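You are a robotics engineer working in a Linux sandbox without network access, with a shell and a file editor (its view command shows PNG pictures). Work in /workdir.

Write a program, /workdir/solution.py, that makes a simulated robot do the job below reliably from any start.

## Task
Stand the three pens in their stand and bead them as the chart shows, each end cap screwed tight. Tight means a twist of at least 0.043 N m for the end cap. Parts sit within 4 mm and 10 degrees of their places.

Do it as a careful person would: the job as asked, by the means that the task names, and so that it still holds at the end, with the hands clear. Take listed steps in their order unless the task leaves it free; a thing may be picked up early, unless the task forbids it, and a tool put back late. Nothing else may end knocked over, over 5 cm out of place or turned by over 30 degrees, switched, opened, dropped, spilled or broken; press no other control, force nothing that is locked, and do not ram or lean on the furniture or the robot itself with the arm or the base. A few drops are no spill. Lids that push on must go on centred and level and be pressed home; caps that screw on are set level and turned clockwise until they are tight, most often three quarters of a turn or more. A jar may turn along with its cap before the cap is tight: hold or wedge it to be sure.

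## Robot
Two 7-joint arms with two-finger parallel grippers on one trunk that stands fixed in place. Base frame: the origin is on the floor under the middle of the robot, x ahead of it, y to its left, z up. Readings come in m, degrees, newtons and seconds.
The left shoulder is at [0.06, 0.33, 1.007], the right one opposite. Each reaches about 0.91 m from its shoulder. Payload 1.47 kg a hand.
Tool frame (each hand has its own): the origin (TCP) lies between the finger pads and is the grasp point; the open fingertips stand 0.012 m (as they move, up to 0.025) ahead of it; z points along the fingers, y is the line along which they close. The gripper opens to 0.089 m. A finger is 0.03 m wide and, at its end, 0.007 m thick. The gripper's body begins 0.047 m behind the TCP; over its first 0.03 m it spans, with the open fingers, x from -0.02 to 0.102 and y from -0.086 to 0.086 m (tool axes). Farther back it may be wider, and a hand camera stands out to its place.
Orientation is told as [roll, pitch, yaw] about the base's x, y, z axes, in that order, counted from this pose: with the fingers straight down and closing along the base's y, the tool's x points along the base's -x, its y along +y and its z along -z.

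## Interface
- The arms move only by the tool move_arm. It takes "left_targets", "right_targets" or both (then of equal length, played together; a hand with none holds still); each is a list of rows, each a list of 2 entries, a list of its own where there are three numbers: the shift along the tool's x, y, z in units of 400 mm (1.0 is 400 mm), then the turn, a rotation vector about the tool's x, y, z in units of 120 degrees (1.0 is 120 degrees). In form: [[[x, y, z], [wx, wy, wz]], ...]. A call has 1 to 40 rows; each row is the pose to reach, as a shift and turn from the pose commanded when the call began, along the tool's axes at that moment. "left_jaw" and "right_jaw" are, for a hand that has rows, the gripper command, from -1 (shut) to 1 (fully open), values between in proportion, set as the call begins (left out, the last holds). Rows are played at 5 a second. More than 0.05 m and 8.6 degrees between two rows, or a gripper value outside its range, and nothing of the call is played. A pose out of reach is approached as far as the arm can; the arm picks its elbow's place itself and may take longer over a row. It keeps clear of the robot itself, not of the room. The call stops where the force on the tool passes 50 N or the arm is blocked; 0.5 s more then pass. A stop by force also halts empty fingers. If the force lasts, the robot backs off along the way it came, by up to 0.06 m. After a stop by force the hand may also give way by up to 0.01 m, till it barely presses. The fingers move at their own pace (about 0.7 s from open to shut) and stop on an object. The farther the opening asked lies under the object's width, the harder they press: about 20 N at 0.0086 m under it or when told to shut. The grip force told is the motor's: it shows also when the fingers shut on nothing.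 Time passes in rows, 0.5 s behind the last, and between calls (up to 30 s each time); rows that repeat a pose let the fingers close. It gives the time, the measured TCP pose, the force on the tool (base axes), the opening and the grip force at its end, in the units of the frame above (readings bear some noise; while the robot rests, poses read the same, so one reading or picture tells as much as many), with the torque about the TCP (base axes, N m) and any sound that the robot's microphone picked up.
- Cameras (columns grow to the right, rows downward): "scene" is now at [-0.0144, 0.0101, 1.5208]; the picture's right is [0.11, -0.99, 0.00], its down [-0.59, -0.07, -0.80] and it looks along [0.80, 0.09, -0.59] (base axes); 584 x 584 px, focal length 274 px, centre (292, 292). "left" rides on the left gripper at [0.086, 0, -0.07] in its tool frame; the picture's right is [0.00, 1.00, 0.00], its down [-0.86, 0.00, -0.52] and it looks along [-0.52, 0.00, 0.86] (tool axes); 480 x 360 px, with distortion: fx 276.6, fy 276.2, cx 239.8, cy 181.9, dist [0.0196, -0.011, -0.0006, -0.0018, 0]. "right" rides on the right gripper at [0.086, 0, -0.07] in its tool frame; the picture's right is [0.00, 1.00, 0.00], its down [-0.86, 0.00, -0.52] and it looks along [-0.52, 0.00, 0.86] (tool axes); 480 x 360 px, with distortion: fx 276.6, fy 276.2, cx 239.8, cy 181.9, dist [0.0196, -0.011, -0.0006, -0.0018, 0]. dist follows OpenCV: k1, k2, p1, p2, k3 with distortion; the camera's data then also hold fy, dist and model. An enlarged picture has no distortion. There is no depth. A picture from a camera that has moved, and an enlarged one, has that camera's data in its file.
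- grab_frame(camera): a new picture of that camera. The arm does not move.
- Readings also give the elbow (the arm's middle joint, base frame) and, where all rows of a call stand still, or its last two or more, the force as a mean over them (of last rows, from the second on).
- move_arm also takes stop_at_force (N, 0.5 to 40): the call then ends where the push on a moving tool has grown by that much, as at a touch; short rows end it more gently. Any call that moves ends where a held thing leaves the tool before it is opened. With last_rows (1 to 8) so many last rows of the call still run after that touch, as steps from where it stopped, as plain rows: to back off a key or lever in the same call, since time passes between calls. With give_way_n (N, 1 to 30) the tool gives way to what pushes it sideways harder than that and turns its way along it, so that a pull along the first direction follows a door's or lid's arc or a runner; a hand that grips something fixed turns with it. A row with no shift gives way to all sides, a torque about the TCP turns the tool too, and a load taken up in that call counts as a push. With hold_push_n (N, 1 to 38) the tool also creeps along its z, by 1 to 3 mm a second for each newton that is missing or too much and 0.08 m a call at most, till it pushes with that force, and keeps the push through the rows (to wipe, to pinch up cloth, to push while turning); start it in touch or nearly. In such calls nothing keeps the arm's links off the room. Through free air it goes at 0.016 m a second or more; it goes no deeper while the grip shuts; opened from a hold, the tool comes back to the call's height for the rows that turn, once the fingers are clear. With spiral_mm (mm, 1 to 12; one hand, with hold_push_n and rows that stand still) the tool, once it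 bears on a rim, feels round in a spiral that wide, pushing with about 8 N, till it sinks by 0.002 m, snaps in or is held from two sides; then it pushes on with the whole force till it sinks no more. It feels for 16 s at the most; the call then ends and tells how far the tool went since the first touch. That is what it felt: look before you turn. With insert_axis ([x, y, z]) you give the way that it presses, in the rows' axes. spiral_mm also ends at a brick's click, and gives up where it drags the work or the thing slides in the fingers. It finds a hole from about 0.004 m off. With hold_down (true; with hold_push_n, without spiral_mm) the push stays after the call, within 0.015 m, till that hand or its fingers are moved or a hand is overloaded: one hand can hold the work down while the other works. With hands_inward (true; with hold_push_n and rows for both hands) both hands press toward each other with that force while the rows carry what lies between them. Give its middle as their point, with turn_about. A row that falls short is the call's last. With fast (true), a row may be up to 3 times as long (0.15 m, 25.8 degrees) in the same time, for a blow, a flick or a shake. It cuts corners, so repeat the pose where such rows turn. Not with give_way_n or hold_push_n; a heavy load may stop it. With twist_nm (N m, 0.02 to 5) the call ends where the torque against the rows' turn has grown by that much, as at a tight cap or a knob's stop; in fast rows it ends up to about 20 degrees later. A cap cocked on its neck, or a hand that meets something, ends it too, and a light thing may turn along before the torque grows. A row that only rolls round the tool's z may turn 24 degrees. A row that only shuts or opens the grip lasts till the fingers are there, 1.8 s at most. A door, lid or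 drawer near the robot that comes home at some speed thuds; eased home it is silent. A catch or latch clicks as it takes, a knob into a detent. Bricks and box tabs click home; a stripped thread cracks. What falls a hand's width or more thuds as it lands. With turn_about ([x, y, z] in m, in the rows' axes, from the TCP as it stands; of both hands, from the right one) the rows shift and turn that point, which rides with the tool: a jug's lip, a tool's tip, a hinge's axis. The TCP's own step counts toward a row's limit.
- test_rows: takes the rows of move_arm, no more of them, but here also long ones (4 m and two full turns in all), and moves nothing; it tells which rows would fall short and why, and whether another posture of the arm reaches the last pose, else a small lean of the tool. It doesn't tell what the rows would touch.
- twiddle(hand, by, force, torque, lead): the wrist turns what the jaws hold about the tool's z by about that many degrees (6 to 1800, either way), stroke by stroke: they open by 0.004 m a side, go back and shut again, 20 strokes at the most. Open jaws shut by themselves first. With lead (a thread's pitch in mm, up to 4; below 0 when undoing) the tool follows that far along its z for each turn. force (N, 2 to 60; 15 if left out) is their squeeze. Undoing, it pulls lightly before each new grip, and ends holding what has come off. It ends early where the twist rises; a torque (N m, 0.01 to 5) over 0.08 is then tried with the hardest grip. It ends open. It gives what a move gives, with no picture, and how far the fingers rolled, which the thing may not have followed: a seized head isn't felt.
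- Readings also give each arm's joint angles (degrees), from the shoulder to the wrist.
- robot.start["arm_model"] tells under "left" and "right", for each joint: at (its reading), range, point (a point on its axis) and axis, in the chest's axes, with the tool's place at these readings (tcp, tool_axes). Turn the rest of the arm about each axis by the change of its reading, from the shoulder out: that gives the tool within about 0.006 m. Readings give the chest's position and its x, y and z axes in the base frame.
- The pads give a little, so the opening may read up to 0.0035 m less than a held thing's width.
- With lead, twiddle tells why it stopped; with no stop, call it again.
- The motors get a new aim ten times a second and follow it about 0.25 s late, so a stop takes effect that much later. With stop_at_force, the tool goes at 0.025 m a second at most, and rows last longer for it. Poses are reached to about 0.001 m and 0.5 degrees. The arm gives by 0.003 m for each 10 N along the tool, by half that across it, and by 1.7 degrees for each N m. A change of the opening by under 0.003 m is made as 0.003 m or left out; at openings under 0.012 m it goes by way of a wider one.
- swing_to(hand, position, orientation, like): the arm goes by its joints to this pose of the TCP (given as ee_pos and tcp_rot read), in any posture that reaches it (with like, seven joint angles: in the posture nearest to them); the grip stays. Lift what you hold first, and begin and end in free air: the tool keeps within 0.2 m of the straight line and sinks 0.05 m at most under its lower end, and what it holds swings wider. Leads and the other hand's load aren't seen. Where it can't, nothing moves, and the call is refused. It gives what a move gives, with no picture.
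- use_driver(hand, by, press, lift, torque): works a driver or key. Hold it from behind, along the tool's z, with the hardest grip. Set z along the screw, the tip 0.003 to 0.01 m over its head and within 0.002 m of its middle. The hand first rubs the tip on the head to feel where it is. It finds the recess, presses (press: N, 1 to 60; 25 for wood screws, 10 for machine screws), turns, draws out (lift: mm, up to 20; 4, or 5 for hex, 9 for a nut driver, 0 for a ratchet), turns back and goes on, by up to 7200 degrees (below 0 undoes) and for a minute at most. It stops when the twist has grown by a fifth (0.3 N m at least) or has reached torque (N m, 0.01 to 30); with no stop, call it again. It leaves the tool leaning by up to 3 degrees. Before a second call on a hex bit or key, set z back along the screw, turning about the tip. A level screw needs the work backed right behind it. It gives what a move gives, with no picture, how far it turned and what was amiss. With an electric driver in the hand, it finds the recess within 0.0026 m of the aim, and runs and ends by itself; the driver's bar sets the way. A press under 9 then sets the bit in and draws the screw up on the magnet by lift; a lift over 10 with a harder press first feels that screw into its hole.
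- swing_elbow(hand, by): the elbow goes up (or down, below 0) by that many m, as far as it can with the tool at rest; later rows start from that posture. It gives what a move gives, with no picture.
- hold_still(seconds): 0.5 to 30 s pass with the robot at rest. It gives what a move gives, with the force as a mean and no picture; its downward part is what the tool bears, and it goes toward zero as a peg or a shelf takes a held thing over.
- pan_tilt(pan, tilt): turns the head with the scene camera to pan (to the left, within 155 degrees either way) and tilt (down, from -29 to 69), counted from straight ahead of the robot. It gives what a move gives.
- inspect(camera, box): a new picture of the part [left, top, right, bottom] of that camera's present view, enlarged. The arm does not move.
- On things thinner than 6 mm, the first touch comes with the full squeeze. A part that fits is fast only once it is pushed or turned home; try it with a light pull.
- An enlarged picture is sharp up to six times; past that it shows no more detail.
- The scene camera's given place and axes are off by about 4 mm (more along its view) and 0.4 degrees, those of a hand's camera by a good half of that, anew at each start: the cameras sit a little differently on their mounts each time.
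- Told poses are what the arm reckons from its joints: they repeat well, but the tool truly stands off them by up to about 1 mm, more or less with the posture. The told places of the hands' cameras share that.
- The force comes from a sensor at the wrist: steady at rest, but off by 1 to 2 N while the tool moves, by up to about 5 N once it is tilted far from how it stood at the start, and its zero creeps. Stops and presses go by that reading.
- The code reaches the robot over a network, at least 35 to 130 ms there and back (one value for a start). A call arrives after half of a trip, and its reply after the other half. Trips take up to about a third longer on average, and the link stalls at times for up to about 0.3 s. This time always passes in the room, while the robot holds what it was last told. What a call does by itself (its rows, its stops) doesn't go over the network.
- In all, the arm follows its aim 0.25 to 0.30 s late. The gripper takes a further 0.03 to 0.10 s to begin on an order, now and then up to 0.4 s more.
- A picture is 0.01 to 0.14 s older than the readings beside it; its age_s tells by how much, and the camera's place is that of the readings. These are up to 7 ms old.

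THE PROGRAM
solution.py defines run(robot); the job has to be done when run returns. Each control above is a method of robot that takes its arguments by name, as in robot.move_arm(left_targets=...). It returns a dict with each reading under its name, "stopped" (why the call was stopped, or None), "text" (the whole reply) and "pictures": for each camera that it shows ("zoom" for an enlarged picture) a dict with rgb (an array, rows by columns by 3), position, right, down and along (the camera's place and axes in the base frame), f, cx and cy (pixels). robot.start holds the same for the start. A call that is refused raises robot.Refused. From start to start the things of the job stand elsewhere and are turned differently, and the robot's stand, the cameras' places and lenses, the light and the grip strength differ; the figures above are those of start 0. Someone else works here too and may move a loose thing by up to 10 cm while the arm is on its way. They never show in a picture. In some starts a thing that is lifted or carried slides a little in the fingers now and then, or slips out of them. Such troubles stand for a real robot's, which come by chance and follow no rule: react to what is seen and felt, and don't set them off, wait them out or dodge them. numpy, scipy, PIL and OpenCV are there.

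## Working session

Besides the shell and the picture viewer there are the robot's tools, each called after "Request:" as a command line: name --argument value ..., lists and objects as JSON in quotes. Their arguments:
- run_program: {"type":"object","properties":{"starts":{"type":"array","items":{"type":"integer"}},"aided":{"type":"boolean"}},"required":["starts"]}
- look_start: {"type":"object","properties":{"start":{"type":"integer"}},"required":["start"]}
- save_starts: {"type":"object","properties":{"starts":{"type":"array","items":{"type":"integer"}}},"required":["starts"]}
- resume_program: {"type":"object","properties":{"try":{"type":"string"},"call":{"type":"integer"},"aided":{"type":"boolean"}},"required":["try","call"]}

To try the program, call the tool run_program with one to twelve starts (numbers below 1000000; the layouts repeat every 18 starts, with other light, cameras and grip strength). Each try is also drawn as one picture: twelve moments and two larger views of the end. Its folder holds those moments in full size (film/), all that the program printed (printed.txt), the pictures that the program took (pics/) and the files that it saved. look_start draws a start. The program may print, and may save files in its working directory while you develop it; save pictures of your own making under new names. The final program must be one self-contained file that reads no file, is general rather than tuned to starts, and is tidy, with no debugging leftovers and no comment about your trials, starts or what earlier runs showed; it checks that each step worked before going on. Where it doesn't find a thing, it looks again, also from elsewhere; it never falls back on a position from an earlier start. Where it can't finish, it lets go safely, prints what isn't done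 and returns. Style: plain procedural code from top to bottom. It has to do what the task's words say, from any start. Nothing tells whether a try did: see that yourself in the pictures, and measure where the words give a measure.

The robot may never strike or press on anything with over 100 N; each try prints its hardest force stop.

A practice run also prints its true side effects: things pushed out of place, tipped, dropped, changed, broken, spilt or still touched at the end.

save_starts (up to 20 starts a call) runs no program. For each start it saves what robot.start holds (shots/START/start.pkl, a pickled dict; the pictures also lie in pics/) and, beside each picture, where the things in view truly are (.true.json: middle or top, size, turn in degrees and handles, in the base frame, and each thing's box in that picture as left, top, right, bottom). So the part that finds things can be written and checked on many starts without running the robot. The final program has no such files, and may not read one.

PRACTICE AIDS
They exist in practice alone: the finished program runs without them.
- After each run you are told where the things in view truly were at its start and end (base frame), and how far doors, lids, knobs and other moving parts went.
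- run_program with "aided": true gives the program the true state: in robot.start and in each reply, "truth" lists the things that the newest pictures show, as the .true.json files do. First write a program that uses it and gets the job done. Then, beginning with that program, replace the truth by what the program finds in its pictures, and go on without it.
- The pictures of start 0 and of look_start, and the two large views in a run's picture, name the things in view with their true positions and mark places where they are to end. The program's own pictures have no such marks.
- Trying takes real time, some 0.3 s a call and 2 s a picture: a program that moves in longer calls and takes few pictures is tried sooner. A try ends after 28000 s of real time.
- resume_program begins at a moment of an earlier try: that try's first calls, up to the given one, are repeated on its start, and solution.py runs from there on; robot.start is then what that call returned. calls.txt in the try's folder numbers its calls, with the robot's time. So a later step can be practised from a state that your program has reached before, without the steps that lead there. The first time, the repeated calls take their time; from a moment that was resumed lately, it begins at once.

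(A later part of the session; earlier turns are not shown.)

View /workdir/pics/m.png

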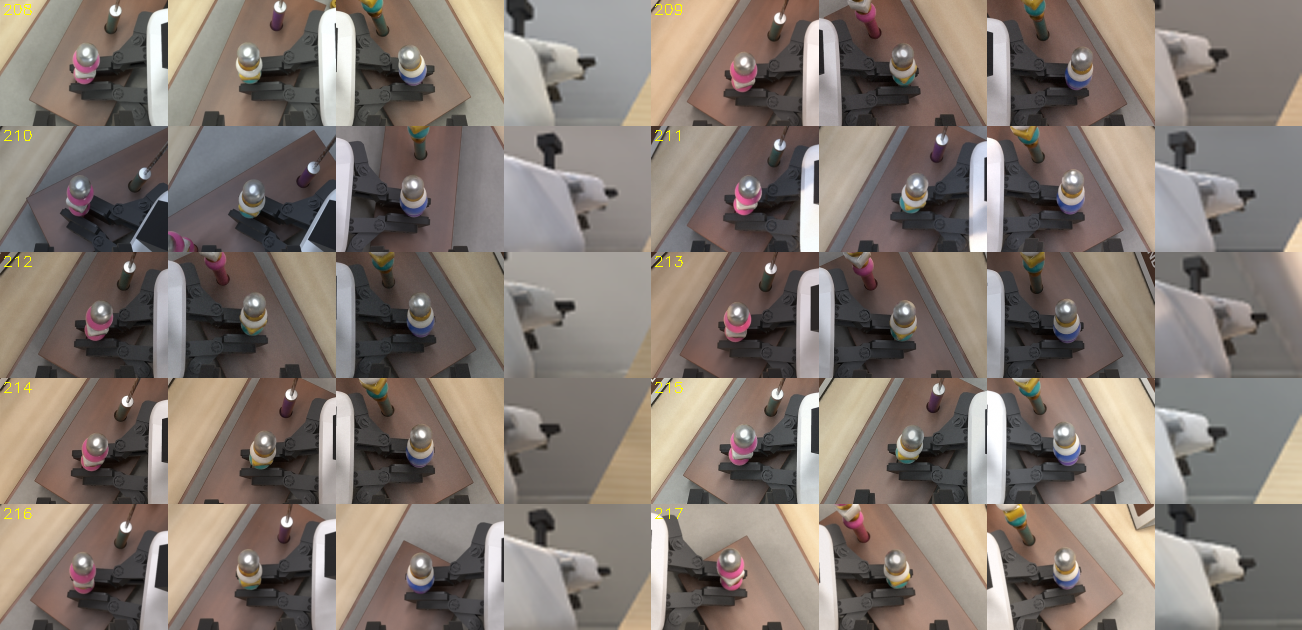

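```bash
cd /workdir; cat > dev/ends3.py <<'EOF'
import glob,cv2,numpy as np
tiles=[]
for d in sorted(glob.glob('/workdir/runs/05[67]_*')):
    im=cv2.imread(d+'/film.png')
    c=im[700:850,215:455]
    c=cv2.resize(c,None,fx=1.8,fy=1.8,interpolation=cv2.INTER_CUBIC)
    cv2.putText(c,d[-3:],(3,16),0,0.6,(0,0,255),2)
    tiles.append(c)
while len(tiles)%3: tiles.append(np.zeros_like(tiles[0]))
cv2.imwrite('/workdir/pics/ends3.png',np.vstack([np.hstack(tiles[i:i+3]) for i in range(0,len(tiles),3)]))
EOF
python3 dev/ends3.py; for d in runs/05[67]_*; do cmp $d/solution.py solution.py || echo DIFF $d; done; sed -n 1,75p solution.py; sed -n 1192,1260p solution.py; sed -n 1384,1460p solution.py; grep -nE "open\(|truth|pickle|imwrite|np\.save|np\.load" solution.py
```

```text
"""Stands three pens in their stand, beads them as the chart shows and screws the end caps tight."""
from functools import lru_cache
from itertools import product
from types import SimpleNamespace

import cv2
import numpy as np
from scipy.optimize import least_squares
from scipy.spatial.transform import Rotation

# The chart: pens from left to right, each with its beads in threading order.
CHART = {
    'pink': ['pink round', 'gold spacer', 'white cube', 'gold spacer', 'pink round'],
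    'teal': ['gold spacer', 'teal round', 'yellow cube', 'white round', 'gold spacer'],
    'purple': ['purple round', 'blue barrel', 'white round', 'gold spacer'],
}
HUES = {'pink': 326, 'teal': 184, 'purple': 263, 'blue': 223, 'gold': 48, 'yellow': 48, 'brown': 19}

# Lengths are in m, angles in degrees. Parts: radius, height, radius of the foot and of the top.
PARTS = {
    'pink round': (0.0087, 0.0164, 0.003, 0.003),
    'teal round': (0.0087, 0.0164, 0.003, 0.003),
    'purple round': (0.0087, 0.0164, 0.003, 0.003),
    'white round': (0.0087, 0.0164, 0.003, 0.003),
    'blue barrel': (0.0102, 0.024, 0.004, 0.004),
    'gold spacer': (0.0066, 0.009, 0.0056, 0.0056),
    'yellow cube': (0.0075, 0.015, 0.0075, 0.0075),
    'white cube': (0.0075, 0.015, 0.0075, 0.0075),
    'end cap': (0.0064, 0.014, 0.0064, 0.0),
}
TABLE_Z, MAT_Z, STAND_Z, RACK_Z = 0.74, 0.75, 0.792, 0.7713
NIB_Z, COLLAR_Z, TIP_Z = 0.756, 0.8375, 0.911
MAT_HALF = np.array([0.385, 0.15, 0.005])
STAND_HALF = np.array([0.105, 0.04, 0.021])
HOLE_PITCH = 0.065
BARREL_RADIUS, ROD_RADIUS = 0.0055, 0.0014
GRIP_TO_COLLAR = 0.034  # from the middle of a barrel
PEN_HALF = np.array([0.082, 0.006])
RACK_HALF, COMB_HALF = np.array([0.032, 0.064]), np.array([0.004, 0.064, 0.008])
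PLATE_Z, COMB_Z, TEETH_Z = 0.753, 0.766, 0.776  # of the rack, which is two combs on a plate
PIVOT_Z = 0.779  # a standing pen leans about this height
CAP_SINK = 0.0034  # how far a loose cap slips over the rod
CAP_TURNS = 4 * 360  # from loose to seated
TIGHT = 0.043  # N m

UP = np.array([0.0, 0.0, 1.0])
HANDS = ('left', 'right')
SHOULDER = {'left': np.array([0.06, 0.33, 1.007]), 'right': np.array([0.06, -0.33, 1.007])}
PARK = {'left': np.array([0.545, 0.53, 1.0]), 'right': np.array([0.575, -0.37, 1.0])}
UPPER, LOWER, ARM_SPAN = 0.298, 0.351, 0.645  # shoulder to elbow, elbow to wrist, and the most that both give
SWAY_REACH = 0.59  # a hand that travels high at this reach has upper arm and wrist both straight, and sways
SIDE_ROOM = 0.47  # the arms' joints keep within this of the mat's middle, clear of the wall
# A hand's pose is its orientation and the place of the fingers' lower corner, given here in the tool frame.
CORNER = np.array([-0.015, 0.0, 0.025])
LOOK_OPENING, PEN_OPENING = 0.05, 0.025
PAD_CORNER = np.array([-0.0158, 0.0, 0.0223])  # as it shows at LOOK_OPENING
HOLD_Z, LOW_Z, HIGH_Z = 0.797, 0.86, 0.98
LOOK_TILT, BEAD_TILT, CAP_TILT, PEN_TILT = 47, 52, 40, 70


class Trouble(Exception):
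    """A step did not work."""


# ---------------------------------------------------------------- geometry

def heading(azimuth):
    return np.array([np.cos(np.radians(azimuth)), np.sin(np.radians(azimuth)), 0.0])


def bearing(vector):
    return np.degrees(np.arctan2(vector[1], vector[0]))


def turn(axes, angles):
def stroke_range(job, hand, pen, holder_axes):
    """The azimuths that a hand can take round a pen's cap beside the hand that holds the pen."""
    top = hole(job.stand, pen, TIP_Z)
    side = 1 if hand == 'right' else -1
    azimuths = radial(hand, top) + np.arange(-40, 41, 2.5)
    return [azimuth for azimuth in azimuths if spare_reach(hand, top, tool(azimuth, CAP_TILT)) > 0.008
            and side * (azimuth - bearing(holder_axes[:, 2])) > 20]


def stroke(job, hand, pen, cap, twist):
    """Grips a cap anew and turns it clockwise, till the twist is reached; gives the share of the way that it went."""
    start, end = ((cap.point, tool(azimuth, CAP_TILT)) for azimuth in (cap.first, cap.last))
    glide(job, hand, [job.aim[hand], start], opening_for('end cap'))
    job.aim = {each: pose(job, each) for each in HANDS}
    if np.linalg.norm(job.aim[other(hand)][0] - cap.holder[0]) > 0.001:
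        move(job, other(hand), [cap.holder])
    move(job, hand, [start, start], 0)
    if not 0.009 < width(job, hand) < 0.015:
        pen.parts.pop()
        pen.turned = 0
        raise Trouble(f'the end cap came off the {pen.colour} pen')
    move(job, hand, [end], twist_nm=twist)
    turned = wrap(cap.first - aspect(pose(job, hand)[1])[0])
    pen.turned += turned
    return turned / (cap.first - cap.last)


def screw(job, hand, pen, point, azimuths):
    """Runs a cap down its thread, then tightens it till more than the asked twist hardly turns it."""
    cap = SimpleNamespace(point=point, first=max(azimuths), last=min(azimuths), holder=pose(job, other(hand)))
    for _ in range(int(2 * CAP_TURNS / np.ptp(azimuths))):
        if pen.turned < CAP_TURNS:
            free = pen.turned < CAP_TURNS - 2 * np.ptp(azimuths)
            stroke(job, hand, pen, cap, (8 if free else 2) * TIGHT)
    for _ in range(5):
        for _ in range(3):
            stroke(job, hand, pen, cap, 2 * TIGHT)
        if np.median([stroke(job, hand, pen, cap, 1.25 * TIGHT) for _ in range(5)]) < 0.45:
            return
    raise Trouble(f'the end cap of the {pen.colour} pen does not get tight')


def cap_pen(job, pen):
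    hand = max(HANDS, key=lambda hand: capping_reach(job.stand, pen, hand))
    if 'end cap' not in pen.parts:
        take_part(job, 'end cap', CAP_TILT, [hand])
    azimuths = stroke_range(job, hand, pen, hold_pen(job, other(hand), pen))
    axes = tool(max(azimuths) if hand == 'right' else min(azimuths), CAP_TILT)
    travel(job, hand, hole(job.stand, pen, HIGH_Z + 0.02) - 0.06 * heading(bearing(axes[:, 2])), axes)
    if 'end cap' in pen.parts:
        tip = find_tip(job, hand, pen, axes)
        glide(job, hand, [(tip + 0.03 * UP, axes), (tip - CAP_SINK * UP, axes)], opening_for('end cap'), step=0.01)
    else:
        tip = lower_onto_rod(job, hand, pen, 'end cap', axes, CAP_SINK + 0.003, CAP_SINK - 0.0015)
        pen.parts.append('end cap')
        del job.held[hand]
    screw(job, hand, pen, tip - (CAP_SINK + 0.001) * UP, azimuths)
    pen.tight = True
    set_fingers(job, hand, opening_for('end cap'))
    glide(job, hand, [(tip + 0.04 * UP, job.aim[hand][1]), (tip + 0.04 * UP, axes)])
    pen.tight = bool(shows_on_top(job, hand, pen, axes, pen.parts))
    park(job, hand)
    let_go(job, other(hand))
    if not pen.tight:
        raise Trouble(f'the end cap does not sit on the {pen.colour} pen')


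# ---------------------------------------------------------------- shifting the stand

def clear_hands(job):
    """Puts back what the hands carry, lets go of all else and parks them."""
    for hand in sorted(HANDS, key=lambda hand: -job.aim[hand][0][2]):
        if hand in job.held and width(job, hand) > 0.005:
            put_down(job, hand)
        elif job.aim[hand][0][2] < TIP_Z + 0.02:
            let_go(job, hand)
        job.held.pop(hand, None)
        park(job, hand)


def next_pen(job):
    """Of the lying pens whose holes are within reach, the one for the farthest hole."""
    def rank(pen):
        hand = by_nearness(pen.centre)[0]
        point = hole(job.stand, pen, HOLD_Z)
        distance = apart(point, SHOULDER[hand])
        return distance if best_axes(job, hand, point, PEN_TILT, PEN_OPENING)[0] > 0.003 else -distance
    return max((pen for pen in job.pens if not pen.standing), key=rank)


def work(job):
    """Does whatever is left of the job."""
    while not all(pen.standing for pen in job.pens):
        shift_stand(job, out_of_reach)
        stand_pen(job, next_pen(job))
    for pen in job.pens:
        shift_stand(job, out_of_reach)
        for kind in CHART[pen.colour][len(pen.parts):]:
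            thread(job, pen, kind)
        if not pen.tight:
            cap_pen(job, pen)
    shift_stand(job, out_of_place)
    clear_hands(job)


def progress(job):
    return sum(pen.standing + len(pen.parts) + pen.tight for pen in job.pens)


def give_up(job):
    """Leaves the hands empty and says what is not done."""
    try:
        clear_hands(job)
    except (Trouble, job.robot.Refused):
        for hand in HANDS:
            point, axes = job.aim[hand]
            if hand in job.held:
                move(job, hand, [(floor_under(job, point), axes)], stop_at_force=4)
            set_fingers(job, hand, min(width(job, hand) + 0.012, 0.089))
    for pen in job.pens:
        left = [f'thread a {kind}' for kind in CHART[pen.colour][len(pen.parts):]]
        left = ['stand it up'] * (not pen.standing) + left + ['screw its end cap tight'] * (not pen.tight)
        if left:
            print(f'Not done for the {pen.colour} pen:', ', '.join(left))
    if job.stand and out_of_place(job, job.stand):
        print('Not done: put the stand back in its place')


def run(robot):
    """Does the job; after a step that did not work, it clears the hands, looks again and goes on."""
    job = begin(robot)
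    setbacks = []
    while len(setbacks) < 40 and setbacks.count(progress(job)) < 12:
        try:
            if setbacks:
                clear_hands(job)
            if job.rack is None:
                take_stock(job)
            survey(job)
            work(job)
            print('The three pens stand beaded, with their end caps tight.')
            return
        except (Trouble, job.robot.Refused) as trouble:
            print(f"At {job.reading['clock']:.0f} s: {trouble}")
            setbacks.append(progress(job))
    give_up(job)
```

View /workdir/pics/ends3.png

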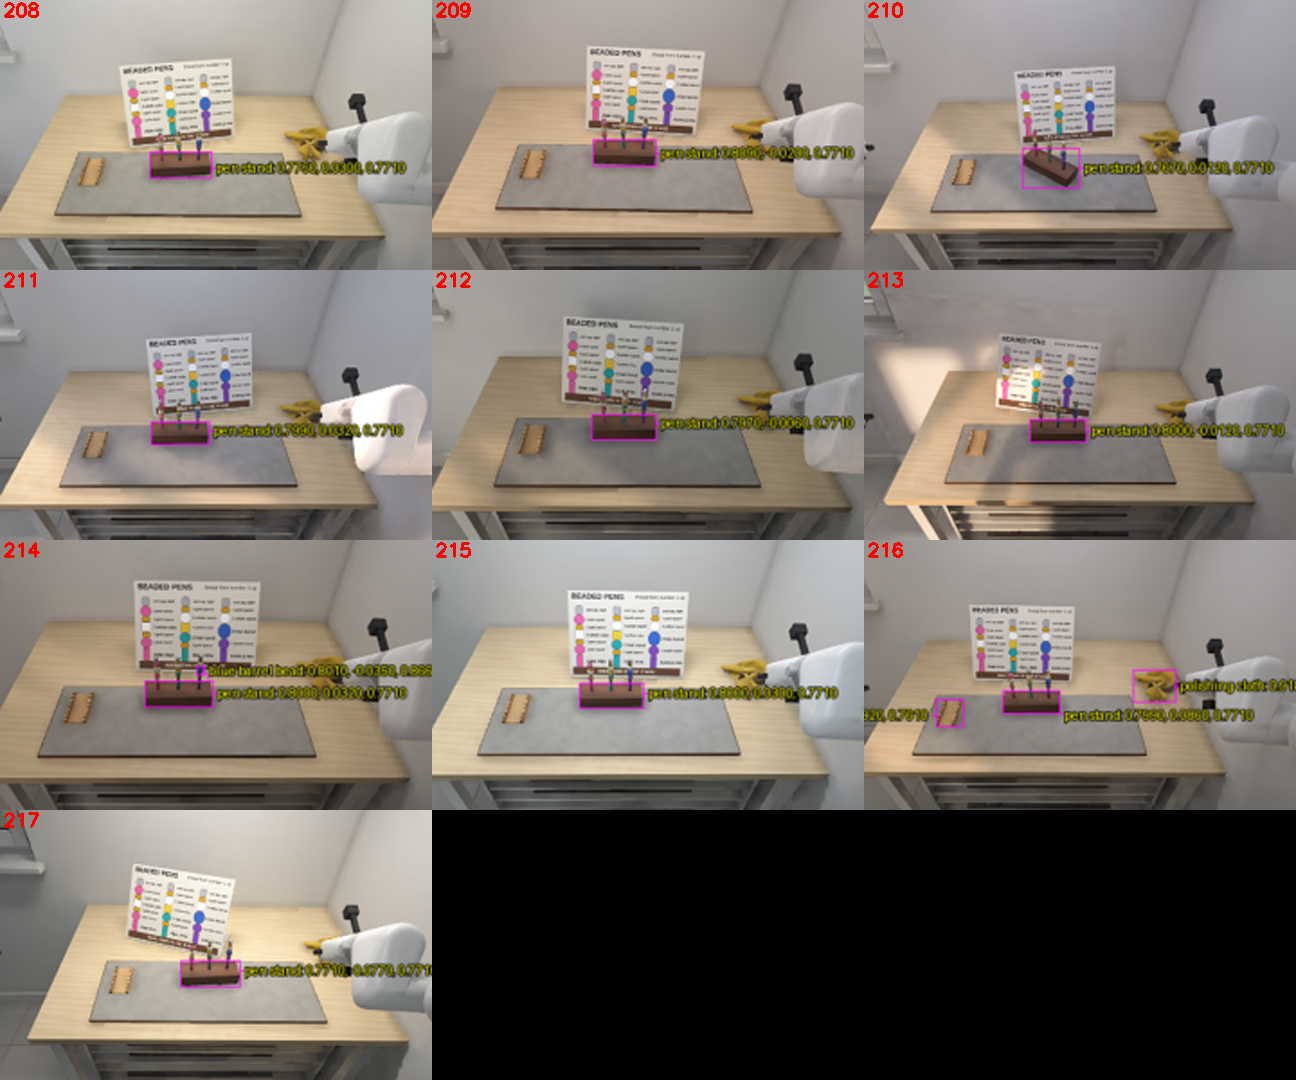

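```bash
cd /workdir; python3 - <<'EOF'
import cv2,glob,numpy as np
fs=sorted(glob.glob('runs/056_start210/film/*.png'))
t=[]
for f in (fs[0],fs[1],fs[-1]):
    im=cv2.imread(f); print(f,im.shape)
    h,w=im.shape[:2]
    t.append(cv2.resize(im[int(.3*h):int(.62*h),int(.3*w):int(.7*w)],None,fx=1.6,fy=1.6,interpolation=cv2.INTER_CUBIC))
cv2.imwrite('pics/s210.png',np.hstack(t))
EOF
```

```text
runs/056_start210/film/00_0s.png (400, 640, 3)
runs/056_start210/film/01_43s.png (400, 640, 3)
runs/056_start210/film/11_1709s.png (400, 640, 3)
```

View /workdir/pics/s210.png

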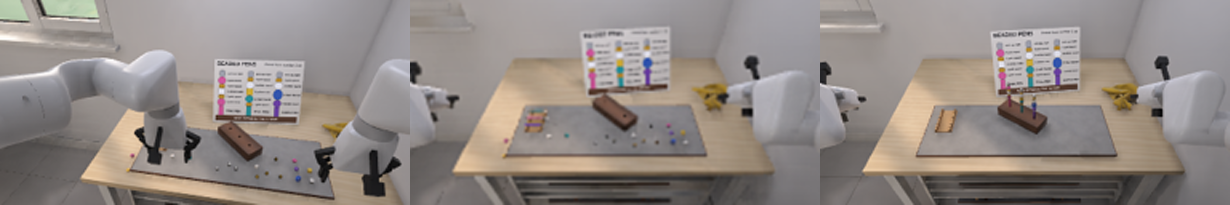

